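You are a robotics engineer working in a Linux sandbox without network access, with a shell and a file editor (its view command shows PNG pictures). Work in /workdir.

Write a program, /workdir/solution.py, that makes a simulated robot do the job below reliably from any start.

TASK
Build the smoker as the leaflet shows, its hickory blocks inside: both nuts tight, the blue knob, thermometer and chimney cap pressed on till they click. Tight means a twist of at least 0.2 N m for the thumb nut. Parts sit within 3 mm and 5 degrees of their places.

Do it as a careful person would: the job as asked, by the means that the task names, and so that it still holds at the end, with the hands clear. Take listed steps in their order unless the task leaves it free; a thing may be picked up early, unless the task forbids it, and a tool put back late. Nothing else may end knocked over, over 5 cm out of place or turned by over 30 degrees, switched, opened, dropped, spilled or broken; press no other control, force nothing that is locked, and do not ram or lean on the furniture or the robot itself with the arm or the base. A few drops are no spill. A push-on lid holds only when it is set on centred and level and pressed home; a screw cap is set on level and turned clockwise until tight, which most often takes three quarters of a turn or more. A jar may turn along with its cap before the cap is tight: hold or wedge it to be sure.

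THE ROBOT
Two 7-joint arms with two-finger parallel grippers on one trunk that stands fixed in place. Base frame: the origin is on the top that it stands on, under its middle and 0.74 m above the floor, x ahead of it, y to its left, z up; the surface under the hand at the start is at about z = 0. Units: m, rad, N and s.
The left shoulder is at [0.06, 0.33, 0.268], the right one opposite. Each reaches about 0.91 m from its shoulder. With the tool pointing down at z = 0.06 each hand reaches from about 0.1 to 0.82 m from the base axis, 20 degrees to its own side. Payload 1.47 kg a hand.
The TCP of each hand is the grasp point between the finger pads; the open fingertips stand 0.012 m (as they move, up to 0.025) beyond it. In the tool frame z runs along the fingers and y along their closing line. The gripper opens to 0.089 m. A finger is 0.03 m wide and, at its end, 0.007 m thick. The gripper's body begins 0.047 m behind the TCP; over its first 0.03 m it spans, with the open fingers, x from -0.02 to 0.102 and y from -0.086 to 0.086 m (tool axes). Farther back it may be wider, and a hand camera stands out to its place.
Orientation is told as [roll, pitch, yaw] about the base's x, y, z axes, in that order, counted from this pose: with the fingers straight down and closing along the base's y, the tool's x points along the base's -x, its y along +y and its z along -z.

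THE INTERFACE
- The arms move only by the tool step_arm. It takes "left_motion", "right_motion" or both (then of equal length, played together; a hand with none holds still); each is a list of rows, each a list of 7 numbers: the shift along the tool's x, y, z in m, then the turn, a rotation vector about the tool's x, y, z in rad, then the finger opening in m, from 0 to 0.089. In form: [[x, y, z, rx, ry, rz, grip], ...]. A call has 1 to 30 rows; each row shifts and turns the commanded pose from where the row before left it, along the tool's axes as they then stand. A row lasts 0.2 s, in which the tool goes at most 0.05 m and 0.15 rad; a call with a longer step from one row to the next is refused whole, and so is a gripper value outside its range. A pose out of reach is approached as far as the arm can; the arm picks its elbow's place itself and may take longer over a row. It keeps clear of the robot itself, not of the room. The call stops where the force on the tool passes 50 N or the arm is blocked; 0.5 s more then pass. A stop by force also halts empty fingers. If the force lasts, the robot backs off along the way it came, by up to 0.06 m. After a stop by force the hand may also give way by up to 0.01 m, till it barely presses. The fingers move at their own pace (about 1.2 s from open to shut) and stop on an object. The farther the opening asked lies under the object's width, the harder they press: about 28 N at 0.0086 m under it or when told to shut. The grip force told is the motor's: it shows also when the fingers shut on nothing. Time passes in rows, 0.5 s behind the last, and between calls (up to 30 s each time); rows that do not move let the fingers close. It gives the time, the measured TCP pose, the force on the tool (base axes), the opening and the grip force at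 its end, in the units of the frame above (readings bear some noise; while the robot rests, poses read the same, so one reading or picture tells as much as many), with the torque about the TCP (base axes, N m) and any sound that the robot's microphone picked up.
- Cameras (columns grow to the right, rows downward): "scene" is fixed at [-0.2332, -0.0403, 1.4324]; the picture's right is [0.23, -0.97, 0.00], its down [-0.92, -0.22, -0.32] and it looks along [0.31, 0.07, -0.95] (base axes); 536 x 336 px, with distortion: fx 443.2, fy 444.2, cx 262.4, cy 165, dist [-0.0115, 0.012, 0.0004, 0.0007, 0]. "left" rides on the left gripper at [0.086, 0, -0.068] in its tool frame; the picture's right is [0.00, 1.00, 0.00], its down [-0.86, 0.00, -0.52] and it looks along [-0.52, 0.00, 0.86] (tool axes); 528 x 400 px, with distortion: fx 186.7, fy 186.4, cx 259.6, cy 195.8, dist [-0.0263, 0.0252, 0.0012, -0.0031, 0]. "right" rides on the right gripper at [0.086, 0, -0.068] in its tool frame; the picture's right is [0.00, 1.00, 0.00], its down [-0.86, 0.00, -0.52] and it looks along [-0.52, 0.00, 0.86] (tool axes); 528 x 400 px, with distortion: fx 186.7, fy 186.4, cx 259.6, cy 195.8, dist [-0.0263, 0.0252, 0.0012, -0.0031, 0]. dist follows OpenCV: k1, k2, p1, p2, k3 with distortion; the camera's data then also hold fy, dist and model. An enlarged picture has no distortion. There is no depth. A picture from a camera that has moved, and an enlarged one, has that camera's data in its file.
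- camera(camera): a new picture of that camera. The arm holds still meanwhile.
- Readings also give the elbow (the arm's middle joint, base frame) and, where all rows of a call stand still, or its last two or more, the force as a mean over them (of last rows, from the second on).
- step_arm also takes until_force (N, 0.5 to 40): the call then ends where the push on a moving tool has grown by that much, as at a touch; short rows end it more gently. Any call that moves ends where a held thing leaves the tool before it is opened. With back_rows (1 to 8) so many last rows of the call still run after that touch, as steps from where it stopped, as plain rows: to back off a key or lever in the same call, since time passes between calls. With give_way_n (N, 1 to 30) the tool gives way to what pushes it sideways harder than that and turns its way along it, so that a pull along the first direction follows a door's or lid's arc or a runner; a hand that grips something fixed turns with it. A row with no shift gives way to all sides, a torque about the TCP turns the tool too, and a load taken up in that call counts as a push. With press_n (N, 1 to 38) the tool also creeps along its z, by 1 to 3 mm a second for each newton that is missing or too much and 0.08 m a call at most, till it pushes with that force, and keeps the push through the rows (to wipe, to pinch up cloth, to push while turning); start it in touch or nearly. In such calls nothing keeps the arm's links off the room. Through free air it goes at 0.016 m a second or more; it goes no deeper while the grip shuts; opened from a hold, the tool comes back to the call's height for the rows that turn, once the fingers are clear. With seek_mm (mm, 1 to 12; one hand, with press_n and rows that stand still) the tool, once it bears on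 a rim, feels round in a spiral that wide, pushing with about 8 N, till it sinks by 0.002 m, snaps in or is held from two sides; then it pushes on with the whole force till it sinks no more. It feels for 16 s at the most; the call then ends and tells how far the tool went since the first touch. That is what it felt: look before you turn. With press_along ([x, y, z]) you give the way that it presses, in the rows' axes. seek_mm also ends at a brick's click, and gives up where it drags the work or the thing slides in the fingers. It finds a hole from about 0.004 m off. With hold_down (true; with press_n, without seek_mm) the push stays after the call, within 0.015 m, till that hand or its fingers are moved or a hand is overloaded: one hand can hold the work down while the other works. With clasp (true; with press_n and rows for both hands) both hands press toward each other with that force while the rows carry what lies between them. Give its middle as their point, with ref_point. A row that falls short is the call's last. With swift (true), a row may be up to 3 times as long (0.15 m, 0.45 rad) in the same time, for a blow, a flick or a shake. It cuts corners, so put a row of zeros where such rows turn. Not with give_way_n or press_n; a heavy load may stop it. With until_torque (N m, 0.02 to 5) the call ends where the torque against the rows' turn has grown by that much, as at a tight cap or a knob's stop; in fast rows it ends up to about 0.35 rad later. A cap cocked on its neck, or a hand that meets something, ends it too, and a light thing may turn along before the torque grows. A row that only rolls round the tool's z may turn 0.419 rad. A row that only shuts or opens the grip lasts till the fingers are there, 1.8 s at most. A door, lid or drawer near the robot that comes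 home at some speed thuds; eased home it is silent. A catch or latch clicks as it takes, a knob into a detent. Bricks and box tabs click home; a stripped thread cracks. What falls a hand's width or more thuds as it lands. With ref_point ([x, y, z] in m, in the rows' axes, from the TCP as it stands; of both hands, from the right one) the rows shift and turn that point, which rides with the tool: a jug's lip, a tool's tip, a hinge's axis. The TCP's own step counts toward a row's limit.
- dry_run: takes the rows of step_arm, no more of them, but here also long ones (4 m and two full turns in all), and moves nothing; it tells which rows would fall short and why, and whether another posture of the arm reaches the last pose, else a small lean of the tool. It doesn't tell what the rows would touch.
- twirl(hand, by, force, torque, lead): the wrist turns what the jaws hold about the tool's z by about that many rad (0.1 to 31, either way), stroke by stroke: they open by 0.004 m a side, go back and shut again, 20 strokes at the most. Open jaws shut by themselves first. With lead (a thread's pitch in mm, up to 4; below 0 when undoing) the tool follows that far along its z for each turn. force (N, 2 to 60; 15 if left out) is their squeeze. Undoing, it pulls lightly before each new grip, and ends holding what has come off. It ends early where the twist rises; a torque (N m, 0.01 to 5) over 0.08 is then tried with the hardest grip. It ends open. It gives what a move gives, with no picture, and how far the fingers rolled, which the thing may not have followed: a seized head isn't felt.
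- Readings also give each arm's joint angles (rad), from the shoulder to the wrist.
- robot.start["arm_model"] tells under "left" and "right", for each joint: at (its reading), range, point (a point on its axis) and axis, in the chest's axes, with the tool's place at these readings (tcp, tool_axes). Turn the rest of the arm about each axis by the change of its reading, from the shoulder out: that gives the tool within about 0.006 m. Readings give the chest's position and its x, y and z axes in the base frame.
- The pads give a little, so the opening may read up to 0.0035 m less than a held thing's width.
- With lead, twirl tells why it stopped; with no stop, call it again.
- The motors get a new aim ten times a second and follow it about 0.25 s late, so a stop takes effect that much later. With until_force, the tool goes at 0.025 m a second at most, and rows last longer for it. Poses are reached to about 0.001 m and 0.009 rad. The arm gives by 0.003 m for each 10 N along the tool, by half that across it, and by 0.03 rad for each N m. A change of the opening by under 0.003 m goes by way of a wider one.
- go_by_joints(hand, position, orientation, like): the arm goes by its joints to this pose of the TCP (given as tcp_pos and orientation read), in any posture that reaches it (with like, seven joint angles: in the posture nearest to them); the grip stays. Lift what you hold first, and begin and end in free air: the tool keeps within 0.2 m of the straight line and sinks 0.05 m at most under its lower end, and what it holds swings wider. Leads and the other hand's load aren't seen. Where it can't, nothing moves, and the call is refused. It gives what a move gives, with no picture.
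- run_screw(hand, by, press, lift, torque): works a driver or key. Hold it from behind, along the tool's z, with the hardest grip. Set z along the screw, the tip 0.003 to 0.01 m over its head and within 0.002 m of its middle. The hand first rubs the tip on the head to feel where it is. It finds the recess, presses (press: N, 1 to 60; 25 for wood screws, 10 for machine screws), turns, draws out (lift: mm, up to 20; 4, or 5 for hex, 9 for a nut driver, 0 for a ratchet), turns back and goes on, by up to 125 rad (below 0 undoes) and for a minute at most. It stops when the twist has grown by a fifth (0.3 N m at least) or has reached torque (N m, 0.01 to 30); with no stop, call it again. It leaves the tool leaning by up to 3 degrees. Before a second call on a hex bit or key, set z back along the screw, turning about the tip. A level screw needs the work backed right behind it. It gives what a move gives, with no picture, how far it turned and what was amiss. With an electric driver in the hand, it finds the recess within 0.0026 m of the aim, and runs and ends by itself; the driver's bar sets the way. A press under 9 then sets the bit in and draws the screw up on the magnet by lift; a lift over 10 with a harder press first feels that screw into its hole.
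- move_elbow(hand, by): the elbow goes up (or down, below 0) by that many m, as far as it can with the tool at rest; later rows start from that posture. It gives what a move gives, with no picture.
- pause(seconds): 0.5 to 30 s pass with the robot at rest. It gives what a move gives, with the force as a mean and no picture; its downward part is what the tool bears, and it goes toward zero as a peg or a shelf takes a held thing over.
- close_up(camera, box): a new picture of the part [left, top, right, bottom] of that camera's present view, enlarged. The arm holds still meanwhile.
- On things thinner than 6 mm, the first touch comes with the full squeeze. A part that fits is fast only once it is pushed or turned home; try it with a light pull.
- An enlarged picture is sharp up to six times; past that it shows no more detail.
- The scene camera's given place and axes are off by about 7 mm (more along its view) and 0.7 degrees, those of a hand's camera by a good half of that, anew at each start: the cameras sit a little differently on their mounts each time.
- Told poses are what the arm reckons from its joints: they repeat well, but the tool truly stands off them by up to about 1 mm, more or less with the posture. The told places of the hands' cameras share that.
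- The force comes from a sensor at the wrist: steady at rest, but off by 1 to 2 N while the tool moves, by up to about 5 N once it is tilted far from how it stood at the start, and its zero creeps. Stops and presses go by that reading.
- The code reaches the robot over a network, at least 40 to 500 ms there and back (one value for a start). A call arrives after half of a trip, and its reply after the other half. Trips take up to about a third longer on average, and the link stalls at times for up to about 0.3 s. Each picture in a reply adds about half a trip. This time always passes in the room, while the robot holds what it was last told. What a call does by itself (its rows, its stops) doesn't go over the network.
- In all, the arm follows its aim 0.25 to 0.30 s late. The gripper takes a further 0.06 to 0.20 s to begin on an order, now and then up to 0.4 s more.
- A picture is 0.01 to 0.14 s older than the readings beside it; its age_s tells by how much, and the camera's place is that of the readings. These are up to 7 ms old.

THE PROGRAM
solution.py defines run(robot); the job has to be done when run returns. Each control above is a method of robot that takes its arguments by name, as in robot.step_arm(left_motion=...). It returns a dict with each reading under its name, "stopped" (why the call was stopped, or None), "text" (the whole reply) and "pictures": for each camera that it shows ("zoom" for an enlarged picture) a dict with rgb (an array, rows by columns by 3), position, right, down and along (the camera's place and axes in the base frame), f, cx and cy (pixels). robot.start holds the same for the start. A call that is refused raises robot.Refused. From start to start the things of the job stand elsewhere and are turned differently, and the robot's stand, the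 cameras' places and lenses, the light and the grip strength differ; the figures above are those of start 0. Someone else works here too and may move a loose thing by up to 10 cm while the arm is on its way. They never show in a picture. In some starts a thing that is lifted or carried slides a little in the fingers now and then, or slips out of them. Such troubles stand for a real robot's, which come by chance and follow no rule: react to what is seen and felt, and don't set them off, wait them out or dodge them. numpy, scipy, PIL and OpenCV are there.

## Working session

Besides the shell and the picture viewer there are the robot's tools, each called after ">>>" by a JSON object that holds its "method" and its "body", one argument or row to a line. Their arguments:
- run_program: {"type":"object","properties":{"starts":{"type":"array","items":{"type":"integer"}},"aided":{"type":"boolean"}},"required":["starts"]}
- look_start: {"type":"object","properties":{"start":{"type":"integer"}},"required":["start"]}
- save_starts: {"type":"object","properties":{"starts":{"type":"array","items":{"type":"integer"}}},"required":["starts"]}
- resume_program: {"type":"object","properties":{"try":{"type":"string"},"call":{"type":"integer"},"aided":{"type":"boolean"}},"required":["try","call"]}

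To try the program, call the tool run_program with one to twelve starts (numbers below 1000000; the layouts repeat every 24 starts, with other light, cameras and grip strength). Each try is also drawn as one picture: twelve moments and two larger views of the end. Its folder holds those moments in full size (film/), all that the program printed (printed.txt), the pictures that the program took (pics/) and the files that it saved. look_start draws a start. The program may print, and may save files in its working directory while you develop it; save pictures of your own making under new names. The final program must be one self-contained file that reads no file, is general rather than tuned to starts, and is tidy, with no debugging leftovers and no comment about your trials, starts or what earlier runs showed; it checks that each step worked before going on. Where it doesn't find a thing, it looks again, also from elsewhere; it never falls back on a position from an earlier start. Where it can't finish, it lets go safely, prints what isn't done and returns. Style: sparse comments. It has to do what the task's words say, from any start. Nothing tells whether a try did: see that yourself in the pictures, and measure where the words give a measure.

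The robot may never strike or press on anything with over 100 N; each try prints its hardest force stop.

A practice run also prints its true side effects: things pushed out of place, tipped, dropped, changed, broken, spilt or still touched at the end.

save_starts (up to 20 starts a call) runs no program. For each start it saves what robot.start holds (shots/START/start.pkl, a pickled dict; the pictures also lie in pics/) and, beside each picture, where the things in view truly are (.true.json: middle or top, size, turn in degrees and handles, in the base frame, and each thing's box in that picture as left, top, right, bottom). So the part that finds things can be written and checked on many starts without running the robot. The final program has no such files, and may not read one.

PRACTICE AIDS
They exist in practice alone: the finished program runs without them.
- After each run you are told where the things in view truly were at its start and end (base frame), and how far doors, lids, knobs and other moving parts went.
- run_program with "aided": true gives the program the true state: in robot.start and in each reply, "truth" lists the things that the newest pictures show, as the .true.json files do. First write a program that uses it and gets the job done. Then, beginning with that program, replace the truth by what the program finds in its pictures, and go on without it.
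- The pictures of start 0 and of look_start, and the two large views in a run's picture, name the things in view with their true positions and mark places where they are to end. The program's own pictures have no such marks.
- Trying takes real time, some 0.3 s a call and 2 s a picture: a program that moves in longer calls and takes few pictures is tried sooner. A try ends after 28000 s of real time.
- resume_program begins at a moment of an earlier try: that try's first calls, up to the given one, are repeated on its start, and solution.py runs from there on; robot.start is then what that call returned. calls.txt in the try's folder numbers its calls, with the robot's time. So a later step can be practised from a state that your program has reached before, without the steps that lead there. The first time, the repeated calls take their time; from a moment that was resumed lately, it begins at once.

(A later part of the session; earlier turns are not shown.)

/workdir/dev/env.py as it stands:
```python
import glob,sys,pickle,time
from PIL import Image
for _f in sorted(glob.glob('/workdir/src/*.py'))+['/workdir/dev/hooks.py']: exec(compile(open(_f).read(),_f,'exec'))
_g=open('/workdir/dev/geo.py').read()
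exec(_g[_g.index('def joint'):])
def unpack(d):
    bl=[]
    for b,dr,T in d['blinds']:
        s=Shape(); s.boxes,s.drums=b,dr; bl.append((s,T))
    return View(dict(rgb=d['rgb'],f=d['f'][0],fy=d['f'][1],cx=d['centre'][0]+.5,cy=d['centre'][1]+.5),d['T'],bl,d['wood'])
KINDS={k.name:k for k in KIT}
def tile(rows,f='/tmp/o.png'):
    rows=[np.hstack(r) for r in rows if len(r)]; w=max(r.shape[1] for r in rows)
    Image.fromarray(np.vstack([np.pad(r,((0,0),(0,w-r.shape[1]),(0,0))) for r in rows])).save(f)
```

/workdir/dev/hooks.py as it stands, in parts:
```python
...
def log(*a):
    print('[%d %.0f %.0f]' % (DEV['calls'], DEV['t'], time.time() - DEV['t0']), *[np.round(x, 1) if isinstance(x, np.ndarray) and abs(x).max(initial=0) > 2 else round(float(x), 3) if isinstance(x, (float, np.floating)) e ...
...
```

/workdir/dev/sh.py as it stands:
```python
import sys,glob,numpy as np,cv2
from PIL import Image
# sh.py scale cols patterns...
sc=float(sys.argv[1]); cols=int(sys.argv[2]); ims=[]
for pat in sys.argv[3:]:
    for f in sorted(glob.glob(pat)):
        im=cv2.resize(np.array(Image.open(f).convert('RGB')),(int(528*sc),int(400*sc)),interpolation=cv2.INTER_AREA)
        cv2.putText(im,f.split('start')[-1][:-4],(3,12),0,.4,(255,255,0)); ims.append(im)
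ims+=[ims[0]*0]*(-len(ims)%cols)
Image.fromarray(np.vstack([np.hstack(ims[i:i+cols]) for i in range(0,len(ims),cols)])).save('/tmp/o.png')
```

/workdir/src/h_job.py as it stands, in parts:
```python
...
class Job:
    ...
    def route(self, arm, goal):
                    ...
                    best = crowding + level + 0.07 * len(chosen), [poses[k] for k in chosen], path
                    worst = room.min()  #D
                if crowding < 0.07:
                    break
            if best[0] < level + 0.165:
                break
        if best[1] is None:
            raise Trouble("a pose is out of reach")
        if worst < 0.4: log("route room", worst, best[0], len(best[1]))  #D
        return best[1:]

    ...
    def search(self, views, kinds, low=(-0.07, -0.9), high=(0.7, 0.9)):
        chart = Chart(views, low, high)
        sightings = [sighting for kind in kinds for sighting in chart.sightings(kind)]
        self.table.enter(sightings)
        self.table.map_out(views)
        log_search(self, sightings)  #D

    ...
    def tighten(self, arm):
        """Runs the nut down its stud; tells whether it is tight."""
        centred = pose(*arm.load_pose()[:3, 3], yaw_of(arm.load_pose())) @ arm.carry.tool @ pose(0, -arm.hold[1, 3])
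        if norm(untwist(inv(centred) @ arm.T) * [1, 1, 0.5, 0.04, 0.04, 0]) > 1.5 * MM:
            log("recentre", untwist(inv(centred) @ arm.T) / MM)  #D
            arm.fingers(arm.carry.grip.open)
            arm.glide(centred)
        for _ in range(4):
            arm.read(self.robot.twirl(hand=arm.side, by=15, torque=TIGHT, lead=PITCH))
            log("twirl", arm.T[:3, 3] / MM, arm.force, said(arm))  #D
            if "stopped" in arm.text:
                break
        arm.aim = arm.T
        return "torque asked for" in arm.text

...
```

View /tmp/o.png

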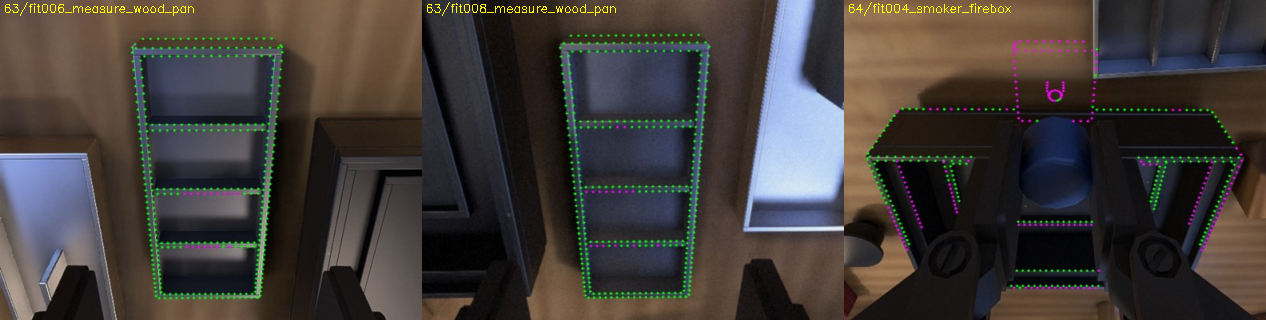

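```bash
cd /workdir && python3 dev/sh.py 1 3 'runs/019_start55/fit04[89]*.jpg' 'runs/019_start55/fit064*.jpg' 'runs/019_start55/pics/03[69]_zoom.png' 'runs/019_start55/pics/010_zoom.png'; for r in 55 56 57 58 59 60 61 62; do echo $r; dev/lg 019_start$r 6 11 110 | grep 'STEP\|touch\|seek\|NOT\|TROU\|SLID' | sed "s/\] \['.*//; s/touch 5//" | awk '{printf "%s", ($1=="STEP"?"\n":"|") $0}' | sed 's/\] \[[^]]*|/|/g' | cut -c1-400; done
```

```text
55

 STEP 6|  [-1.1 0.9 3.3 4.9 5.1 -3.8|  [ 1. 0.9 7.1 2. 2. -0. |  [-0.6 1.3 5.3 -2.1 6. -5.7|  [-1.3 0.6 4.7 -0.1 9. -6. | TROUBLE the body does not go into its place ['stops so far: 1, the hardest at 50 N'] [308.7 38.7 134.3]|  [-0.1 0.2 0.7 5. 4. 0.1|  [-0.9 -0.5 6. 0.1 8. -1.9|  [-1.1 -0.9 4.2 -1.9 16. 2.9|  [-0.7 -0.5 5.6 -4. 7. 1.8|  [ 0.2 -1.3 6.4 -3. 11. 1. | TROUBLE the body does not go int
 STEP 7|  [ 0.18 0.3 -0.4 1.99 1.02 -1.06|  [-0.3 0.2 -0.2 -2.7 -8. -5.4|  [-0.7 0.9 -1.2 -2.7 -2.4 -3.9|  [-0.3 -0.2 1.7 3. -6.5 -4.2| TROUBLE the drip pan does not go into its place ['stops so far: 1, the hardest at 50 N'] [309.1 124.1 167.7]|  [-0.8 0.5 1.2 -0.3 8.5 0.2|  [-0.2 -0.5 -0.5 1. -1. -4.6] [ 0.4 -0.5 0.5
 STEP 8|  [-0.3 -0.5 0.1 0. -0. -2.5] [ 0.4 -0.2 0.5
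 STEP 9|  [-0.1 -0.3 0.1 -2. -2. 1.6] [ 1.1 -0.3 0.4
 STEP 10|  [-0.25 0.33 -0.5 0. 0. 1.94] [ 0.7 -0.2 -2.7
 STEP 11
56

 STEP 6|  [ 0. -0.4 4.7 3. 2. 1.2|  [ 0.2 -0.6 3.2 -2. -1. -1. |  [ 0.4 -0.4 4.1 -3. -1. 1.2|  [ 0.2 0.5 0.7 -0. 5. -1.3] [ 0.4 -0.1 -1.7
 STEP 7|  [-0.3 0. 50.7 -2. -2. -1. |  [ 0.1 -0.3 49.3 -4. -7. -1.8|  [ 0.3 -0.4 49. 0. -9. 1.6| SLID [ 0.1 0.1 0.5 0. -26.4 4.3]|  [-0.1 -0.2 51.7 -2. 1.6 2.5| TROUBLE the drip pan does not go into its place [] [309.5 330.7 165.9]|  [-0.2 -0.6 0.4 -2. 4.6 0.3|  [ 0.1 0.37 -0.19 1.98 1.99 -0.7 ] [-0.7 -1.1 3.6] []
 STEP 8|  [-0.2 0.4 -0.2 -2. -1. 3.4] [ 0. -0.2 0.5
 STEP 9|  [ 0.3 -0.6 -0.3 0. 0. 2.7] [ 0.6 -0.2 0.6
 STEP 10|  [-0.39 -0.08 -0.8 -2. -0. 0.07] [-0.2 -0.2 -1.5
 STEP 11
57

 STEP 6|  [ 0.1 -0.2 1. -0. 7. -1.4] [ 0. 0.4 -2.2
 STEP 7|  [-0.4 0.9 -0.6 0. 0. 4. ] [0.1 0. 0.3
 STEP 8|  [ 0.2 -0.6 0. -1. -2. 2. ] [ 0. -0.1 -0.4
 STEP 9|  [-0. -0.2 0.1 -0. 2. -5. ] [-0.6 -0.2 0. 
 STEP 10|  [ 0. 0.5 -0.6 3. 0. 0.4] [-0.5 0.2 -2.3
 STEP 11
58

 STEP 6|  [-0.2 -0.6 0.9 -1. 6. 0.7] [-0.4 -0.1 -1.6
 STEP 7|  [-0.7 0.1 -0.4 2. 3. 3.1] [-0.1 0.8 0.5
 STEP 8|  [-0.6 -1. 0.2 -0. -2. 2.8] [-0.2 0. 0.1
 STEP 9|  [ 0.59 -1.03 0. 0.01 2. -1.84] [-0.4 0.3 0.5
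 STEP 10| SLID [ -0.3 7.6 0.6 218. 0.5 -6. ]|  [-0.1 0.3 -0.1 1. -3.8 -2. ] [-0.1 0.4 -1.9
 STEP 11
59

 STEP 6| TROUBLE the body slipped out of the fingers [] [ 478.1 -208.5 143.1]|  [ 0.2 0.4 0.7 -0. 5. -5.2] [-0.2 -0.3 -1.8
 STEP 7|  [ 0.2 0.4 -0.4 -2. 0. -2.6] [-0.2 0.5 0.3
 STEP 8|  [ 0.27 -0.19 -0.1 -0.01 2. 0.98] [-0.2 0.2 0.6
 STEP 9|  [-0.73 -0.57 -0.2 -0.01 1. -1.48] [-0.1 0.3 0.8
 STEP 10| SLID [ 0.1 -0.8 -5.6 -19.5 0.1 6.9]|  [ 0.3 0.7 -0.5 -4.4 2. -2.9] [ 0.4 0.1 -1.8
 STEP 11
60

 STEP 6| SLID [ 0.9 0.9 0.6 -0.3 -18.6 1.2]|  [-0.28 -0.19 2. -0.3 -0.6 1.27] [-0.9 -0.1 -2. 
 STEP 7|  [-0.55 0.09 -0.4 0. 0. -0.13] [0.2 1.1 1.1
 STEP 8|  [-0.3 -0.5 -0.2 -2. 1. -4.9] [-0.1 0.7 1.1
 STEP 9| SLID [-0.3 1. -6. 13.7 0. 1. ]|  [-0.3 0.2 0.8 4.7 2. 3.3] [0.2 0.5 0.5
 STEP 10| SLID [ -0.3 -0.2 -7.2 -12.5 -0. 0.7]|  [-0.41 0.56 -0.58 -0.51 -1. -1.59] [-0.5 -0.2 -1.5
 STEP 11
61

 STEP 6| SLID [ 0.6 0.2 -5.8 0.3 -9.4 -0.2]|  [0.23 0.12 0.21 0.34 0.57 0.06] [ 0. 0.6 -2.4
 STEP 7|  [-0.68 0.99 -0.6 1. -1. -1.42] [ 0.6 1. -0.2
 STEP 8|  [ 0.4 -0.5 0. 0. 3. -3. ] [-0.1 0.6 0.6
 STEP 9| SLID [ 0.2 1.5 -5.2 3.2 -0. -10. ]|  [-0.1 -0.2 20.6 2.2 0. -4.3|  [-0.3 -0.9 0.3 -3.8 2. 1.8] [0.3 0.3 1. 
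 STEP 10|  [ 0.2 0.9 -0.7 0. 0. 2.6] [ 0.2 0.1 -1.6
 STEP 11
62

 STEP 6| SLID [ 1.1 0.2 -6.1 -0.2 -19.3 3.6]|  [-0.8 -0. 0.4 2.9 -0.3 1.3] [ 0.5 1.4 -2.5
 STEP 7|  [-1. -0.3 6.3 -0. 0. -4. | SLID [-0.7 -0. -6.3 -0. -3. 0.1]
 STEP 8|  [-0.2 -0.7 0. -0. -2. -3.8] [-0.2 -0.2 1. 
 STEP 9|  [-0.4 -0.5 -0.1 2. -2. 2.3] [-0.6 0.2 1.1
 STEP 10| SLID [ 0.6 6.6 12.2 -35.1 -0.3 -11.2]| TROUBLE the lid does not sit right in the fingers [] [248.8 23.2 224.7]|  [-0.9 0.4 31.2 2. 1. -0.2|  [ 0.6 -0.83 -0.8 -0. -1.97 1.53] [-0.1 0.2 -1.5
 STEP 11
```

View /tmp/o.png

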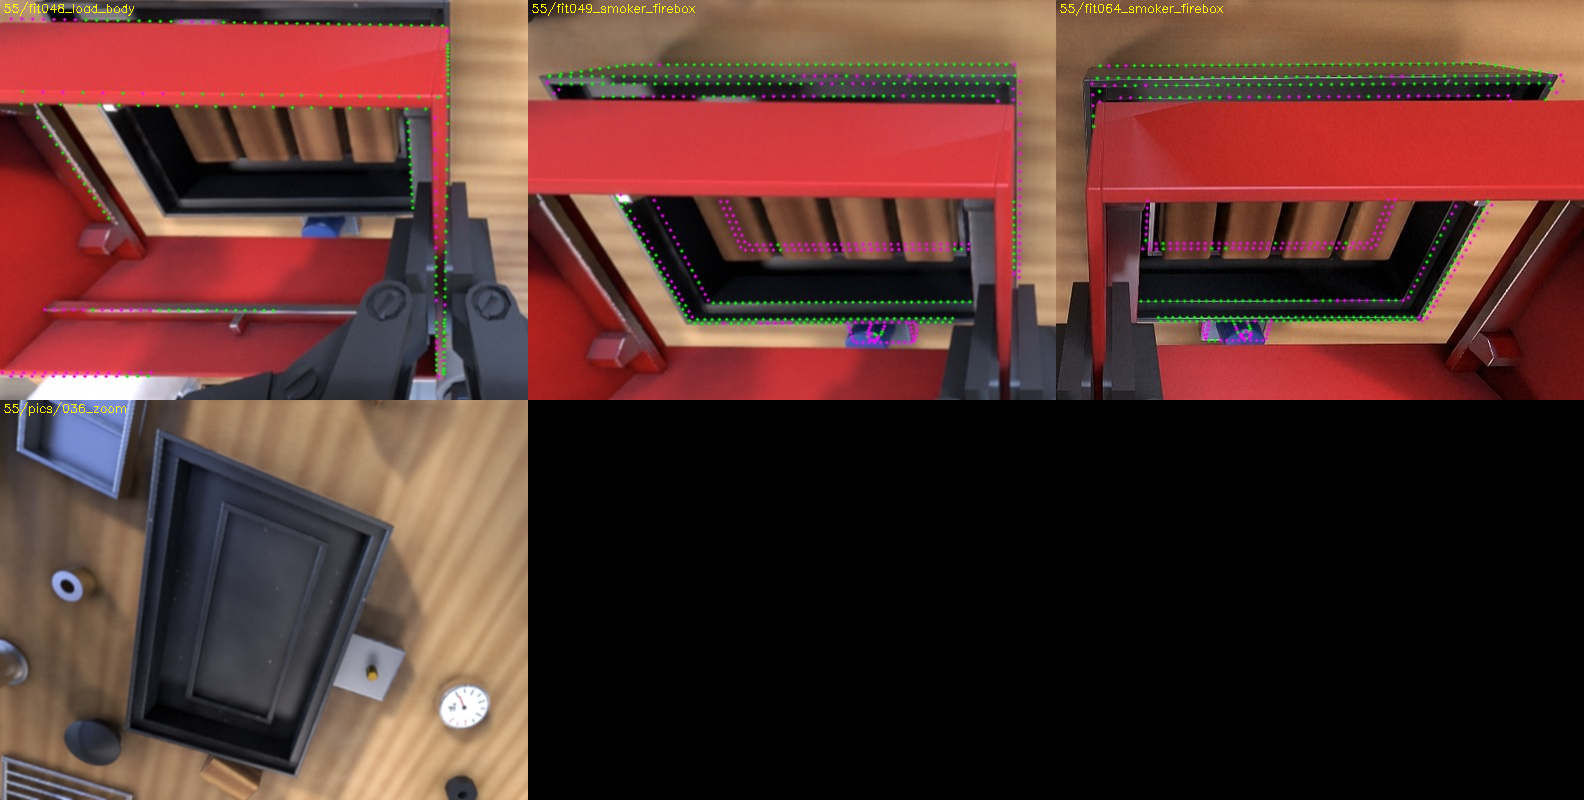

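```bash
cd /workdir && dev/lg 019_start61 12 13 200; dev/lg 019_start59 6 7 200 | head -9; grep -a -A12 '^31[0-9]' runs/019_start61/calls.txt | head -0; grep -a 'NOTE\|REFUSED' runs/019*/log.txt runs/018*/log.txt | cut -c6-420; dev/lg 019_start57 0 1 200 | head -8
```

```text
 STEP 12
 PLAN spacer [0.108, 0.171] left lean -20 w 0.018 direct 0.542 2.216
 fit065_measure_spacer [ 0.46 -1.68 0. 0. -0. -0. ] sup 0.789 col 0.057
 gripped 17.6 [0.4 0.1 0.7]
 fit066_load_spacer [ 2. -0.4 0. 0. -0. -0. ] sup 0.785 0.875 [-0.9 -0.4 1.2 -0. -3.7 0. ] y -0.582
 NOTE [': the held thing left the tool; the commanded pose is now the measured one']
 TROUBLE the spacer slipped out of the fingers [': the held thing left the tool; the commanded pose is now the measured one'] [114.3 157.9 77.9]
 search nut 1.71 nut 1.66 | rest | missing ['spacer']
 REFUSED right it found no way there; nothing moved from [ 165.2 97.6 282.7 -2.6 3.2 3140.8] to [ 65. 167.3 282. 0. 0. 3141.6] [[1.26, -0.13, 0.07, 2.02, 0.01, 1.25, 1.32], [-0.0, -0.61, 0.0, 2.32, 0.
 no station right 0.152 -0.167
 search nut 1.72 nut 1.73 | rest | missing ['spacer']
 REFUSED left it found no way there; nothing moved from [ 345.4 422.5 320.1 0.4 -2.8 -2827. ] to [ 302.7 506.4 320. -0. -0. -2513.3] [[1.37, 0.35, 0.02, 1.43, -0.0, 1.37, 1.39], [-0.31, -0.61, -0.0, 2
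 no station right 0.485 0.05
 search bar 1.29 pipe 1.44 thermometer 1.37 cap 1.34 nut 1.68 | rest | missing ['spacer']
 GAVE UP no spacer was found
 STEP 6
 PLAN body [0.561, -0.197] left lean 0 w 0.003 direct 0.051 0.078
 fit039_measure_body [-1.16 -0.43 0. -0. -0. 0.01] sup 0.737 col 0.27
 gripped 2.7 [-0.4 -0.2 0.7]
 fit040_load_body [-0.08 0.05 0. -0. -0. 0.49] sup 0.779 0.827 [ 0.3 -0. 0.3 -4.2 -7.1 1.4] y -85.041
 TROUBLE the body slipped out of the fingers [] [ 478.1 -208.5 143.1]
 search body 1.48 | rest | missing []
 PLAN body [0.545, -0.2] right lean 0 w 0.003 direct 0.146 0.101
 fit042_measure_body [ 0.04 0.41 0. -0. 0. 1.68] sup 0.651 col 0.215
019_start55/log.txt:[312 545 799] NOTE ['stops so far: 1, the hardest at 50 N', 'stopped in row 8 (left hand): the force on the tool passed its limit at 50 N (the readings are from after the stop); the commanded pose is now the measured one']
019_start61/log.txt:[293 455 694] NOTE ['stopped in row 3 (left hand): the held thing left the tool; the commanded pose is now the measured one']
019_start61/log.txt:[308 474 717] REFUSED right it found no way there; nothing moved from [ 165.2   97.6  282.7   -2.6    3.2 3140.8] to [  65.   167.3  282.     0.     0.  3141.6] [[1.26, -0.13, 0.07, 2.02, 0.01, 1.25, 1.32], [-0.0, -0.61, 0.0, 2.32, 0.0, 1.43, -0.0]] [1.56, 0.06, 0.0, 1.81, 0.0, 1.27, 1.56]
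019_start61/log.txt:[312 478 723] REFUSED left it found no way there; nothing moved from [  345.4   422.5   320.1     0.4    -2.8 -2827. ] to [  302.7   506.4   320.     -0.     -0.  -2513.3] [[1.37, 0.35, 0.02, 1.43, -0.0, 1.37, 1.39], [-0.31, -0.61, -0.0, 2.33, -0.0, 1.43, 0.0]] [-0.63, -0.61, 0.0, 2.32, 0.0, 1.43, -0.0]
019_start62/log.txt:[151 265 424] REFUSED right it found no way there; nothing moved from [  99.9 -180.2  130.1 -471.2  369.2 1759.4] to [  309.7   -44.3   129.5   407.5   410.7 -1531. ] [[1.44, -0.55, 0.08, 2.83, -0.11, 1.36, 2.89], [0.01, -0.27, -0.01, 2.06, 0.0, 1.35, 0.0]] [0.76, -0.29, 0.0, 2.76, 0.92, 0.47, -1.61]
018_start53/log.txt:[176 282 413] NOTE ['stopped in row 2 (right hand): the held thing left the tool; the commanded pose is now the measured one']
018_start53/log.txt:[247 383 557] NOTE ['heard: thud', 'stopped (left hand): the held thing left the tool; the commanded pose is now the measured one']
 STEP 0
 PLAN knob [0.566, -0.008] left lean 10 w 0.026 direct 0.009 3.55
 fit001_measure_knob [ 0.47 -0.36 -0. 0. -0. 0. ] sup 0.771 col 0.036
 gripped 0.0 [ 0.2 -0.2 -0.2]
 TROUBLE the fingers missed the knob [] [564.4 -5.3 31.7]
 search drip pan 1.49 bar 1.18 knob 1.59 wood pan 1.33 body 1.07 | rest bar 0.81 | missing []
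 PLAN knob [0.492, -0.071] left lean -10 w 0.026 direct 0.288 4.423
 fit003_measure_knob [-1.25 0.44 -0. -0. 0. -0. ] sup 0.712 col 0.39
```

```bash
cd /workdir && cat > dev/sum.py <<'E'
import sys,glob,re
# sum.py pattern [from to]: one line per run, only the steps that were not plain
pat=sys.argv[1]; lo,hi=(int(sys.argv[2]),int(sys.argv[3])) if len(sys.argv)>3 else (0,99)
names='knob wpan b1 b2 b3 b4 body dpan g1 g2 lid sp1 sp2 bar n1 n2 therm pipe cap'.split()
for f in sorted(glob.glob(f'/workdir/runs/{pat}*/log.txt')):
    steps={}; cur=None; end=''
    for l in open(f,errors='ignore'):
        l=l.split(']',1)[-1].strip()
        if l.startswith('STEP'): cur=int(l.split()[1]); steps[cur]=[]
        elif l.startswith(('BUILT','GAVE','CRASH')): end=l[:80]
        elif cur is None: continue
        else:
            v=lambda: [float(x) for x in l.split('[')[1].split(']')[0].split()]
            s='*' if 'snap' in l else ''
            if l.startswith('touch'): steps[cur].append(('t' if l.split()[1]=='5' else 'p%s:'%l.split()[1])+'%.0f'%(v()[2]+.01)+s)
            elif l.startswith('seek'): x=v(); steps[cur].append('s(%.1f,%.1f,%.0f)'%tuple(x[:3])+s)
            elif l.startswith('SLID'): x=v(); steps[cur].append('SLID(%.0f,%.0f)'%(x[2],max(x[3:],key=abs)))
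            elif l.startswith('TROUBLE'): steps[cur].append('!'+l[8:].split('[')[0][:46].strip()+'!')
            elif l.startswith('NOT SE'): steps[cur].append('NS')
            elif l.startswith('twirl'): m=re.search(r'(?:rolled|turned)\D*(-?[\d.]+)',l); steps[cur].append('w'+(m.group(1) if m else '')+('T' if 'torque asked' in l else 'X' if 'stopped' in l else ''))
            elif 'RELAY' in l: steps[cur].append('RELAY')
            elif l.startswith(('recentre','route room','RIGHT','EV')): steps[cur].append(l[:24].replace(' ','_'))
    out=[f'{names[k]}: '+' '.join(x) for k,x in steps.items() if lo<=k<hi and not (len(x)==1 and re.fullmatch(r't-?[01]\*?',x[0]))]
    print(f.split('/')[-2],end,'|',' | '.join(out))
E
python3 dev/sum.py 019; dev/lg 019_start58 14 15 260
```

```text
019_start55 BUILT | knob: t10 s(-0.5,0.1,-0)* t0 | wpan: t2 | b1: t12 s(4.0,0.3,-0) t0 | b4: !the block is not where it was! !the block is not where it was! RELAY route_room_0.336_0.861_3 !the left arm was stopped: stopped in row 8 (le! t-0 | body: t3 t7 t5 t5 !the body does not go into its place! t1 t6 t4 t6 t6 !the body does not go into its place! t1 SLID(-2,-12) t2 | dpan: t-0 NS t-0 NS t-1 NS t2 NS !the drip pan does not go into its place! t1 t-0 | sp1: t45 s(1.3,0.5,0) t0 | sp2: t46 s(1.9,1.8,0) t0 | n1: t8 w14.992 w14.992 w8.412T | n2: RELAY t0 t8 w14.992 w14.992 w8.063T | therm: t6 p8:5 p16:1* | cap: t2 p8:1*
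019_start56 BUILT | body: t5 t3 t4 t1 | dpan: t51 t49 t49 SLID(0,-26) t52 !the drip pan does not go into its place! t0 t-0 | sp1: t46 s(2.0,-0.8,0) t0 | sp2: t45 s(2.3,-0.3,-0) t-0 | n1: t13 s(2.6,2.7,7) t7 w14.992 w14.992 w7.802T | n2: t7 w14.992 w14.992 w8.43T | therm: SLID(-1,-28) t5 p8:4 p16:-1* | cap: t1 p8:0*
019_start57 BUILT | knob: !the fingers missed the knob! t0* | sp1: t47 s(3.1,-1.2,32) t0 | sp2: t45 s(2.1,1.0,0) t0 | n1: RELAY t-0 t14 s(2.8,0.5,7) t8 w14.992 w14.992 w8.186T | n2: t8 w14.992 w14.992 w8.465T | therm: t6 p8:4 p16:1* | cap: t2 p8:1*
019_start58 BUILT | lid: SLID(1,218) t-0 | sp1: t32 s(-2.1,0.9,-0) t-0 | bar: t13 s(1.1,-0.6,1) t1 | n1: RELAY t-0 t14 s(0.2,-0.1,8) t8 w14.992 w14.992 w8.273T | n2: t8 w14.992 w14.992 w8.36T | therm: t6 p8:4 p16:0* | cap: t2 p8:1*
019_start59 BUILT | b1: SLID(1,-75) t2 | b2: SLID(0,-113) t2 | b3: RELAY t-0 t0 | b4: !the block is not where it was! route_room_-0.38_5.963_3 route_room_-0.569_11.452 SLID(2,19) t11 s(-1.3,-1.3,1) t1 | body: !the body slipped out of the fingers! t1 | lid: SLID(-6,-20) t-0 | sp1: t45 s(0.5,0.3,0) t0 | sp2: t33 s(0.9,0.4,0) t1 | bar: SLID(-4,4) t0 | n1: t8 w14.992 w14.992 w7.767T | n2: RELAY t0 t14 s(0.0,-0.2,8) t8 w14.992 w14.992 w7.749T | therm: SLID(2,-35) t9 s(-1.5,0.4,4)* t4 | cap: t2 p8:2 p16:0*
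019_start60 BUILT | body: SLID(1,-19) t2 | g2: SLID(-6,14) t1 | lid: SLID(-7,-12) t-1 | sp1: t46 s(2.9,-1.0,1) t1 | sp2: t32 s(1.7,-1.0,0) t0 | n1: t8 w14.992 w14.992 w8.378T | n2: RELAY t0 t8 w14.992 w14.992 w8.255T | therm: t5 p8:4 p16:-0* | cap: t2 p8:1*
019_start61 GAVE UP no spacer was found | knob: route_room_-0.543_4.534_ route_room_-0.496_6.43_3 t0* | wpan: t6 SLID(-6,-2) | body: SLID(-6,-9) t0 | g2: SLID(-5,-10) t21 t0 | sp2: !the spacer slipped out of the fingers!
019_start62 BUILT | b4: !the right arm found no way! t0 RELAY t0 t0 | body: SLID(-6,-19) t0 | dpan: t6 SLID(-6,-3) | lid: SLID(12,-35) !the lid does not sit right in the fingers! t31 t-1 | sp1: route_room_0.25_0.814_2 t45 s(0.7,-0.0,0) t0 | sp2: t46 s(1.7,1.0,1) t1 | bar: t3 | n1: RELAY route_room_0.123_1.249_2 t0 route_room_0.163_0.887_2 t8 w14.992 w14.992 w8.378T | n2: t8 w14.992 w14.992 w7.383T | therm: SLID(-1,-24) t5 p8:3 p16:-1* | cap: t2 p8:1*
019_start63 GAVE UP the wood pan could not be fitted | knob: SLID(2,86) t0* | wpan: !the left arm was stopped: stopped in row 2 (le! !the right arm was stopped: stopped in row 2 (r! !the right arm was stopped: stopped in row 2 (r! !the left arm was stopped: stopped in row 2 (le! !the right arm was stopped: stopped in row 2 (r! !the left arm was stopped: stopped in row 2 (le! !the left arm was stopped: stopped in row 2 (le!
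019_start64 GAVE UP the knob could not be fitted | knob: t-5 p8:-6 p16:-7 p26:-11 t-5 p8:-6 p16:-8 p26:-11 t-4 p8:-6 p16:-8 p26:-12 t-5 p8:-6 p16:-8 p26:-12 !the knob does not go into its place! t0 t-6 p8:-5 p16:-9 p26:-12 t-5 p8:-6 p16:-9 p26:-12 t-5 p8:-6 p16:-8 p26:-12 t-5 p8:-6 p16:-9 p26:-12 !the knob does not go into its place! t0 t-6 p8:-6 p16:-9 p26:-12 t-6 p8:-7 p16:-9 p26:-13 t-5 p8:-7 p16:-9 p26:-12 t-6 p8:-7 p16:-9 p26:-12 !the knob does not go into its place! t-0 t-6 p8:-5 p16:-9 p26:-12 t-7 p8:-6 p16:-9 p26:-13 t-6 p8:-7 p16:-9 p26:-13 t-6 p8:-7 p16:-9 p26:-13 !the knob does not go into its place! t0 t-5 p8:-6 p16:-8 p26:-12 t-5 p8:-5 p16:-8 p26:-11 t-5 p8:-6 p16:-8 p26:-12 t-4 p8:-6 p16:-8 p26:-11 !the knob does not go into its place! t-0 t-6 p8:-6 p16:-8 p26:-12 t-6 p8:-7 p16:-9 p26:-13 t-6 p8:-6 p16:-9 p26:-12 t-6 p8:-6 p16:-10 p26:-13 !the knob does not go into its place! t-0 t-5 p8:-5 p16:-8 p26:-12 t-5 p8:-6 p16:-8 p26:-12 t-5 p8:-5 p16:-8 p26:-12 t-5 p8:-5 p16:-9 p26:-11 !the knob does not go into its place! t0
 STEP 14
 PLAN nut [0.42, 0.072] left lean -10 w 0.026 RELAY 0.015 0.018
 fit073_measure_nut [ 0.6 -0.32 -0. -0. 0. 0. ] sup 0.809 col 0.123
 gripped 26.7 [ 0. 0.1 -0.4]
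 fit074_load_nut [ 1.23 -0.54 0. -0. -0. 0. ] sup 0.808 0.827 [ 0.3 -0.6 0.6 -0. 2.7 -0. ] y 0.04
 fit075_load_nut [ 0.03 -0.02 0. -0. -0. 0. ] sup 0.83 0.842 [-0.4 -0. 0.3 -0. -4.7 -0. ] y 0.016
 touch 5 [ 0. -0.4 -0.2 -3. 0. -2.8] [ 0.2 -0.1 0.2] [': F']
 PLAN nut [0.393, -0.027] left lean 0 w 0.026 direct 1.686 0.56
 fit076_measure_nut [-1.25 -0.25 -0. 0. 0. 0. ] sup 0.774 col 0.204
 gripped 26.7 [ 0.1 -0.1 -0.2]
 fit077_load_nut [ 0.79 -0.02 -0. 0. 0. -0. ] sup 0.83 0.834 [ 0.6 -0. 0.1 0. 5.6 0. ] y 0.06
 fit078_load_nut [ 0.06 -0.06 -0. -0. 0. -0. ] sup 0.847 0.846 [ 0.32 -0.07 -0.25 -0. 0.99 0. ] y 0.002
 fit079_smoker_lid [-0.01 -0.05 0. -0. -0. 0.46] sup 0.743 0.834 0.626
 touch 5 [ 0.3 -0.1 14.2 2. -2. 1.1] [0.1 1.1 0.1] [': F']
 fit080_load_nut [-0.01 0.01 -0. -0. 0. 0. ] sup 0.852 0.853 [ 0.18 0. -0.18 -0. -0.27 -0. ] y 0.007
 seek [ 0.2 -0.1 7.6 -4. 3. 1.1] [0.3 0.2 0.3] ['the left tool went since the first touch: [-0.0007, 0.0004, -0.0061]', ': it sank and bears again, or is held from two sides; the commanded pose is now the measured one']
 touch 5 [-0. -0. 7.6 0. 0. 0. ] [ 0.5 -0.3 0.1] [': F']
 twirl [302.9 101.2 187. ] [ 0. -0.2 -0.2] ['fingers rolled: 14.992', 'strokes: 6']
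 twirl [303.4 101.7 183.4] [ 0.1 -0.1 -0.1] ['fingers rolled: 14.992', 'strokes: 6']
 twirl [303.5 102.5 181.6] [ 0.1 -0.1 -0.2] ['fingers rolled: 8.273', 'strokes: 5', 'stopped: the twist at the wrist rose to the torque asked for']
 fit081_measure_nut [ 0.08 1.1 -0. 0. 0. 0. ] sup 0.827 col 2.777
 STEP 15
```

```bash
cd /workdir && dev/lg 019_start56 6 8 130 | grep 'smoker\|measure'; dev/lg 019_start55 7 8 130 | grep 'smoker\|measure'; grep -ah 'load_spacer' runs/019*/log.txt | cut -d']' -f2- | sed 's/  */ /g' | cut -c1-120 | awk 'NR%3==0' | head -14; python3 dev/sh.py 0.9 4 "$(ls runs/019_start56/*smoker_body.jpg | head -1)" "$(ls runs/019_start55/*measure_drip*.jpg | sed -n 2p)" "$(ls runs/019_start57/*load_spacer.jpg | sed -n 1p)" "$(ls runs/019_start57/*load_spacer.jpg | sed -n 3p)"
```

```text
 fit031_measure_body [-0.3 -0.11 -0. -0. -0. -0.41] sup 0.741 col 0.333
 fit034_smoker_firebox [-1.5 0.2 -0. 0. -0. 4.5] sup 0.551 0.658 0.569
 fit037_smoker_firebox [-0.21 0.08 -0. 0. -0. -0.43] sup 0.584 0.691 0.563
 fit040_smoker_firebox [ 0.07 -0.23 -0. 0. -0. -0.04] sup 0.563 0.665 0.552
 fit043_smoker_firebox [-0.08 0.09 -0. 0. -0. -0.04] sup 0.561 0.665 0.552
 fit044_measure_body [ 0.3 -0.1 -0.4 -0.7 1. 3.1] sup 0.777 col 0.263
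 fit045_measure_drip_pan [-0.4 0.2 0. 0. 0. 2.4] sup 0.642 col 0.003
 fit048_smoker_body [-1.1 -0.6 -0. -0. 0. 4.6] sup 0.609 0.609 0.564
 fit051_smoker_body [-0.18 0.03 0. -0. 0. -0.14] sup 0.649 0.649 0.528
 fit054_smoker_body [ 0.07 0.15 0. -0. 0. -0.87] sup 0.637 0.637 0.511
 fit057_smoker_body [-2.4 -0.1 0. -0. 0. 0.3] sup 0.6 0.6 0.535
 fit060_measure_drip_pan [-1.2 -0.91 0. 0. 0. -0.62] sup 0.589 col 0.067
 fit063_smoker_body [ 4.4 -0. -0. 0. -0. 4.9] sup 0.767 0.767 0.72
 fit064_measure_drip_pan [ 0.5 -0.1 0.3 -5.4 -10.1 -4.2] sup 0.688 col 0.2
 fit081_measure_drip_pan [ 0.7 -0.8 0. -0. -0. 18.6] sup 0.55 col 0.179
 fit084_smoker_body [-3.1 0.6 -0. -0. -0. 3.3] sup 0.675 0.675 0.665
 fit085_measure_drip_pan [ 0.4 -0.3 0.4 -31.8 -30.1 -3.4] sup 0.602 col 0.109
 fit088_smoker_body [-0.05 0.02 0. -0. -0. -0.99] sup 0.683 0.683 0.618
 fit089_measure_drip_pan [ -0.4 -0.6 0.3 -63.8 -2.2 2.1] sup 0.638 col 0.169
 fit092_smoker_body [ 0.16 -0.33 -0. -0. -0. -0.68] sup 0.67 0.67 0.637
 fit093_measure_drip_pan [ 0.4 0.8 2.7 39. -25.4 -1. ] sup 0.614 col 0.172
 fit096_smoker_body [-0.07 0.18 -0. -0. -0. 0.91] sup 0.658 0.658 0.644
 fit097_measure_drip_pan [ -0. -1.5 1.5 -45.2 13.6 -8.7] sup 0.565 col 0.14
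 fit100_measure_drip_pan [ 0.73 0.06 0. -0. -0. 1.79] sup 0.669 col 0.03
 fit103_smoker_body [0.3 0.8 0. 0. 0. 2.9] sup 0.712 0.712 0.671
 fit104_measure_drip_pan [ 0.3 0.3 0.5 12.4 -3.4 -3.5] sup 0.781 col 0.016
 fit124_load_spacer [-0.04 0.02 0. -0. -0. -0. ] sup 0.82 0.86 [-1.4 0.07 0.92 -0. -0.08 0. ] y -0.441
 fit130_load_spacer [-0.03 0.02 0. -0. 0. -0. ] sup 0.878 0.902 [-0.8 0. 0.8 -0. -3.5 0. ] y -0.378
 fit084_load_spacer [ 0.01 0.01 0. 0. -0. -0. ] sup 0.765 0.827 [-1.4 0. 0.7 0. -2.1 0. ] y -0.751
 fit090_load_spacer [ 0.02 -0.05 0. -0. 0. -0. ] sup 0.735 0.77 [-0.92 -0.03 0.86 0. -0.07 0. ] y -0.839
 fit062_load_spacer [ 0.07 -0.52 0. -0. -0. 0. ] sup 0.697 0.818 [-2.8 -0.1 1.2 -0. -1.7 -0. ] y -0.877
 fit068_load_spacer [-0.02 -0.02 0. -0. -0. -0. ] sup 0.887 0.921 [ -0.5 -0.1 0.7 -0. -12.9 -0. ] y 0.008
 fit060_load_spacer [-0.01 0.03 0. -0. 0. -0. ] sup 0.872 0.892 [-0.81 0.08 0.86 -0. 0.32 -0. ] y 0.144
 fit068_load_spacer [ 0.6 -0.63 0. 0. -0. -0. ] sup 0.775 0.842 [-1.33 -0.67 0.92 0. -0.56 0. ] y -0.357
 fit074_load_spacer [ 0.22 -0.61 0. 0. 0. 0. ] sup 0.894 0.91 [-0.44 -0.62 0.7 0. -1.89 -0. ] y -0.442
 fit057_load_spacer [ 1.26 -0.75 0. 0. 0. -0. ] sup 0.808 0.884 [-0.38 -0.81 0.86 0. -0.43 -0. ] y -0.221
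 fit063_load_spacer [ 0.08 -0.17 0. 0. 0. 0. ] sup 0.871 0.893 [-0.6 -0.2 0.7 0. -2.4 0. ] y -0.046
 fit061_load_spacer [ 0.5 -0.07 0. 0. 0. 0. ] sup 0.907 0.922 [-0.13 -0.04 0.61 0. -1.61 -0. ] y -0.071
 fit068_load_spacer [ 0.45 -0.23 0. 0. 0. -0. ] sup 0.862 0.887 [-0.1 -0.3 0.4 0. 3.3 -0. ] y -0.086
 fit074_load_spacer [ 0.91 0.16 0. 0. 0. -0. ] sup 0.827 0.835 [-0.41 0.19 0.59 0. 0.89 -0. ] y -0.175
```

View /tmp/o.png

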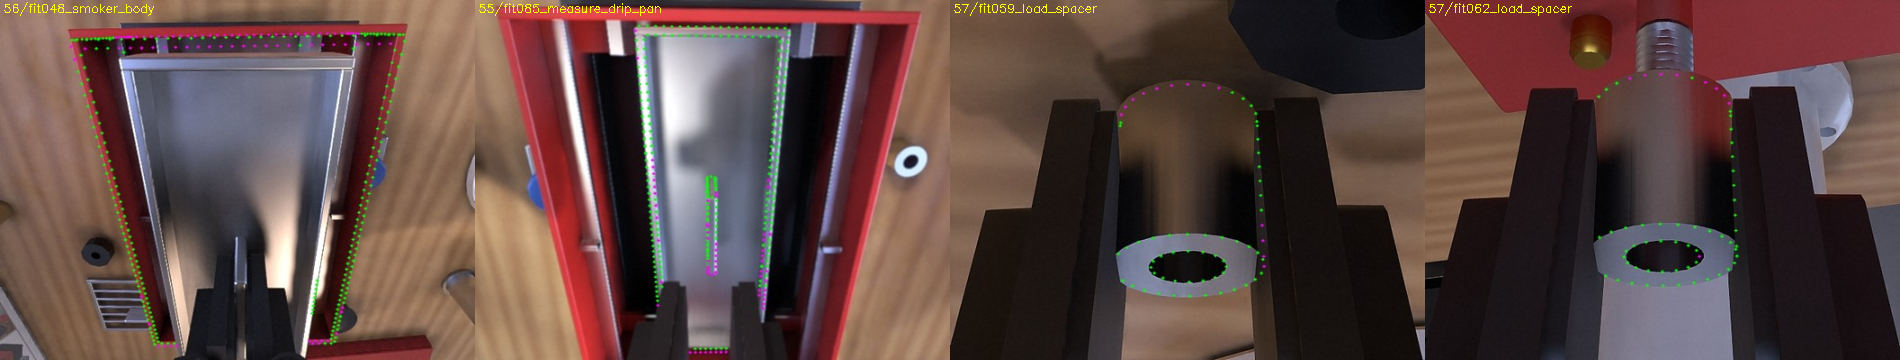

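```bash
cd /workdir && ls runs/019_start56 | grep -v '^fit\|^state\|^views'; ls runs/019_start56/film | head -20; cat dev/refit.py; sed -n '/def joint/,$p' dev/geo.py; ls shots | tr '\n' ' '; cat shots/7/pics/000_scene.true.json | head -c 600
```

```text
calls.txt
film
film.png
first.pkl
log.txt
pics
printed.txt
solution.py
survey.pkl
00_0s.png
01_41s.png
02_70s.png
03_131s.png
04_166s.png
05_237s.png
06_294s.png
07_406s.png
08_503s.png
09_739s.png
10_928s.png
11_1070s.png
exec(open('/workdir/dev/env.py').read())
def fit(name,make,x0,sig,tags=('measure','grasp','load'),runs='01[67]*',maxn=14,minsup=0.45):
    fs=[f for t in tags for f in glob.glob(f'/workdir/runs/{runs}/fit*_{t}_{name}.pkl')]
    D=[pickle.load(open(f,'rb')) for f in fs]
    V=[(unpack(d['views'][0]),d['T'],f) for d,f in zip(D,fs)]
    V=[x for x in V if support(KINDS[name.replace('_',' ')].shape,x[1],[x[0]])>minsup]
    V=V[::max(1,len(V)//maxn)][:maxn]
    cams0=[inv(T)@v.T for v,T,f in V]; n=len(x0)
    for (v,T,f) in V: v.blinds=[(s,inv(T)@B) for s,B in v.blinds]
    def mk(x):
        return [(make(*x[:n]),np.eye(4))],[twist(x[n+6*j:n+6*j+6]*MM)@c for j,c in enumerate(cams0)]
    x,e=joint(mk,np.r_[x0,np.zeros(6*len(V))],np.r_[sig,[3,3,3,3,3,20]*len(V)],[v[0] for v in V],blurs=(0.8,0.5,0.3,0.2,0.15))
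    print(name,len(V),x[:n].round(2),e[:n].round(2))
    print('   z',[(f.split('/')[-2][-1]+f.split('_')[-1-len(name.split('_'))][0],round(T[2,3]/MM-x[n+6*j+2],1) if T[2,3]<0.004 else round(-x[n+6*j+2],1)) for j,(v,T,f) in enumerate(V)])
if __name__=='__main__':
    fit('nut',lambda d,z0,h,z1:Shape(2).drum(d,z0,z1).ring(h,15).barrel(18,0,z0),[26.3,4,8.5,15],[.05,1,1,.3])
    fit('pipe',lambda d,zf,h,f,z0:Shape(2).drum(d,zf,55).ring(h,55).drum(f,z0,zf),[29,4,22.2,36,0],[.3,1,1,.3,.1])
    fit('block',lambda a,b,z0,z1:Shape(2).box(a,b,z0,z1),[23,43,.5,27.5],[.5,.3,.3,.3])
    fit('spacer',lambda d,h,z1:Shape(2).drum(d,0,z1).ring(h,z1),[18,8.7,20],[.05,1,.3])
    fit('bar',lambda a,b,z1,h,p:Shape(2).box(a,b,0,z1).ring(h,12,-p).ring(h,12,p),[95.8,21.6,12,9.7,35],[.5,.5,.3,1,.02])
    fit('knob',lambda d,t,zt,z0,d0:Shape(2).barrel(d,z0,18).barrel(22,18,19.7).ring(d0,z0).ring(t,zt),[25.8,24.4,19.5,0,25.6],[.1,1,.5,.2,.5])
    fit('thermometer',lambda d,z0,z1,t,zt:Shape(2).drum(d,z0,z1).ring(t,zt).barrel(26,0,z0).ring(26,0),[38,9,20,35.5,21],[.1,1,1,1,.3])
    fit('cap',lambda d,z0,z1,t,zt:Shape(2).drum(d,z0,z1).drum(t,zt,z0).barrel(21,3,zt),[42,20,22,32,7],[.1,1,1,1,.3])
def joint(make,x0,sig,views,blurs=(1.5,1,0.6,0.4,0.25,0.15,0.15),verbose=True):
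    """make(x)->(items[(shape,T)], camera poses)"""
    x=np.array(x0,float);sig=np.array(sig,float)
    for blur in blurs:
        items,cams=make(x)
        for v,c in zip(views,cams): v.T=c
        tr=[]
        for k,(s,T) in enumerate(items):
            for j,v in enumerate(views):
                for t in trace([v],s,T,4*blur*MM):
                    t.idx=None; t.k=k;t.j=j; tr.append(t)
        def allp(s,T,v):
            h=s.hides; s.hides=lambda p,e: np.zeros(len(p),bool); r=s.edges_from(apply(inv(T),v.T[:3,3]))[0]; s.hides=h; return r
        def pred(x):
            items,cams=make(x); out=[]
            for v,c in zip(views,cams): v.T=c
            for t in tr:
                s,T=items[t.k]; A=allp(s,T,t.view)
                idx=np.argmin(norm(t.points[:,None]-A[None]),1)
                out.append((t.view.project(apply(T,A[idx]))[0]*t.normals).sum(1))
            return np.concatenate(out)
        p0=pred(x); J=np.stack([(pred(x+np.eye(len(x))[i]*1e-3)-p0)/1e-3 for i in range(len(x))],1)
        K=max(t.places.shape[1] for t in tr)
        pl=np.vstack([np.pad(t.places,((0,0),(0,K-t.places.shape[1]))) for t in tr]);W=np.vstack([np.pad(t.weights,((0,0),(0,K-t.places.shape[1]))) for t in tr]);sc=np.concatenate([t.scale for t in tr]);sg=np.maximum(blur*MM*sc,0.7)
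        d=np.zeros(len(x))
        for it in range(15):
            off=pl-(p0+J@d)[:,None]; near=W*np.exp(-.5*(off/sg[:,None])**2); r=(near*off).sum(1)/(near.sum(1)+1e-9); n=near.max(1); w=n/(n+.15)/sg**2
            H=J.T@(J*w[:,None])+np.diag(sig**-2.); d+=np.linalg.solve(H,J.T@(w*r)-(x+d-x0)*sig**-2.)
        x=x+d
    pred(x)
    if verbose: print('support %.3f rms mm %.3f'%(n.mean(),np.sqrt((n*(r/sc*1000)**2).sum()/n.sum())))
    return x,np.sqrt(np.diag(np.linalg.inv(H)))
def ortho(v,T,z,sx,sy,res=0.25):
    xs=np.arange(-sx/2,sx/2,res);ys=np.arange(sy/2,-sy/2,-res)
    G=np.stack([*np.meshgrid(xs,ys),np.full((len(ys),len(xs)),z)],-1)*MM
    im=cv2.remap(v.rgb,v.project(apply(T,G))[0].astype(np.float32),None,cv2.INTER_CUBIC)
    return im
import json,glob
from PIL import Image
def loadpics(run,pat='*_zoom'):
    out=[]
    for f in sorted(glob.glob(f'/workdir/runs/{run}/pics/{pat}.json')):
        p={k:(np.array(v) if isinstance(v,list) else v) for k,v in json.load(open(f)).items()}; p['rgb']=np.array(Image.open(f[:-4]+'png').convert('RGB')); p['file']=f; out.append(p)
    return out
def grid(im,sx,sy,res,cx,cy,step=10):
    im=im.copy()
    for u in range(int(np.ceil((cx-sx/2)/step))*step,int(cx+sx/2),step):
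        x=int((u-cx+sx/2)/res)
        if u%(2*step)==0: cv2.putText(im,str(u),(x-8,10),0,.35,(255,255,0))
        for z in range(int(np.ceil((cy-sy/2)/step))*step,int(cy+sy/2),step):
            y=int((cy+sy/2-z)/res); cv2.circle(im,(x,y),0,(255,0,0),2 if u%(2*step)==0 and z%(2*step)==0 else 1)
            if z%(2*step)==0: cv2.putText(im,str(z),(0,y+4),0,.35,(255,255,0))
    return im
def gam(im,g=0.6): return (255*(im/255)**g).astype(np.uint8)
0 1 10 11 12 13 14 15 16 17 18 19 2 20 21 22 23 3 4 5 6 7 8 9 {"time_s": 0.0, "things": [{"name": "smoker firebox", "centre": [0.288, 0.125, 0.024], "size": [0.18, 0.168, 0.047], "yaw": -90.0, "tilt": 0, "foot_top_z": [0.0, 0.047], "box": [193, 133, 264, 200]}, {"name": "wood pan", "centre": [0.421, 0.014, 0.009], "size": [0.124, 0.054, 0.018], "yaw": -96.0, "tilt": 0, "foot_top_z": [0.0, 0.018], "box": [241, 108, 284, 130]}, {"name": "hickory block", "centre": [0.181, -0.213, 0.014], "size": [0.024, 0.044, 0.028], "yaw": 117.0, "tilt": 0, "foot_top_z": [0.0, 0.028], "box": [346, 179, 364, 198]}, {"name": "hickory block", "centre": [0.278, -0.039, 0.014]
```

```bash
cd /workdir && dev/lg 019_start59 2 4 150 | grep 'load\|SLID'; dev/lg 019_start58 10 11 150; dev/lg 019_start62 10 11 170; python3 dev/sh.py 0.9 4 $(ls runs/019_start59/*load_block.jpg | head -4) $(ls runs/019_start58/*load_lid.jpg | head -2) $(ls runs/019_start62/*load_lid.jpg | head -4) $(ls runs/019_start62/*smoker_body.jpg | tail -2)
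```

```text
 fit012_load_block [ 0.4 -0.4 -0. -0. -0. -11.4] sup 0.71 0.773 [ 0.6 -0.4 -0.6 0. 42.1 0.9] y -0.316
 SLID [ -0. -0.1 0.9 -0.1 -75. -3.5]
 fit013_load_block [ -0. -0.1 0.9 0.6 -75. -3.5] sup 0.689 0.859 [ 0.2 -0.1 0.3 0. -32.9 8.8] y -0.368
 fit017_load_block [ 1.2 -0.5 0. -0. -0. -4.5] sup 0.706 0.811 [ 0.2 -0.5 0.3 0. 79.4 -8.2] y -0.441
 SLID [ 0.7 0.1 0.5 0.1 -113.2 6.1]
 fit018_load_block [ 0.8 0.2 0.5 0.2 -113.2 6.1] sup 0.614 0.859 [ -0.2 0.1 0.7 0. -33.8 2.4] y -0.293
 STEP 10
 PLAN lid [0.244, 0.301] left lean 10 w 0.078 direct 2.003 0.363
 fit051_measure_lid [-0.06 0.44 0. 0. -0. 0.12] sup 0.643 col 0.01
 gripped 78.0 [ 0.1 0. -0.4]
 fit052_load_lid [-0.89 0.22 0. -0. 0. -1.69] sup 0.549 0.759 [-0.85 0.1 0.63 -0.84 0. -1.49] y 0.13
 SLID [ -0.3 7.6 0.6 218. 0.5 -6. ]
 fit053_load_lid [ -0.3 7.7 0.6 218. 0.5 -6. ] sup 0.528 0.693 [ -0.2 7.4 1.2 217.2 0.5 -5.8] y 0.393
 fit054_smoker_body [ 0.03 0.35 0. -0. -0. -1.74] sup 0.774 0.897 0.565
 touch 5 [-0.1 0.3 -0.1 1. -3.8 -2. ] [-0.1 0.4 -1.9] [': F']
 fit055_measure_lid [ 1.1 -0.4 0.1 -2.5 -3.4 -1.7] sup 0.816 col inf
 STEP 11
 STEP 10
 PLAN lid [0.267, 0.307] right lean 0 w 0.078 direct 1.496 0.191
 fit058_measure_lid [-0.44 -0.03 0. -0. -0. -1.52] sup 0.58 col 0.024
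 gripped 78.0 [ 0.6 0.3 -0.2]
 fit059_load_lid [ 0.08 -0.01 0. -0. -0. 0.35] sup 0.491 0.787 [-0.4 0.2 1. -2.3 0. 1.4] y 0.446
 SLID [ 0.6 6.6 12.2 -35.1 -0.3 -11.2]
 fit060_load_lid [ 0.6 6.5 12.2 -35.1 -0.3 -11.2] sup 0.358 0.391 [ 0.1 6.8 13.2 -37.4 -0.3 -10.2] y 0.99
 TROUBLE the lid does not sit right in the fingers [] [248.8 23.2 224.7]
 touch 5 [-0.9 0.4 31.2 2. 1. -0.2] [ 0.6 0. -1.7] [': F']
 search spacer 1.62 nut 1.73 nut 1.72 lid 1.41 pipe 1.67 | rest | missing []
 PLAN lid [0.267, 0.308] left lean -10 w 0.078 direct 0.732 0.592
 fit062_measure_lid [-0.48 -0.34 0. 0. -0. -0.96] sup 0.69 col 0.015
 gripped 78.0 [-0.6 0.4 1.2]
 fit063_load_lid [-0.44 -0.13 0. -0. -0. 0.63] sup 0.547 0.818 [-0.47 0.18 0.83 -0.25 -0. 0.46] y 0.004
 fit064_load_lid [-0.13 0.12 0. -0. 0. 0.73] sup 0.502 0.788 [-0. 0.4 1. -2.2 -0. -0.1] y -0.129
 fit065_smoker_body [ 0.04 0.47 0. 0. -0. -0.22] sup 0.77 0.876 0.488
 touch 5 [ 0.6 -0.83 -0.8 -0. -1.97 1.53] [-0.1 0.2 -1.5] [': F']
 fit066_measure_lid [ 0.72 -0.51 -0.13 1.94 -0.55 1.86] sup 0.743 col 0.018
 STEP 11
```

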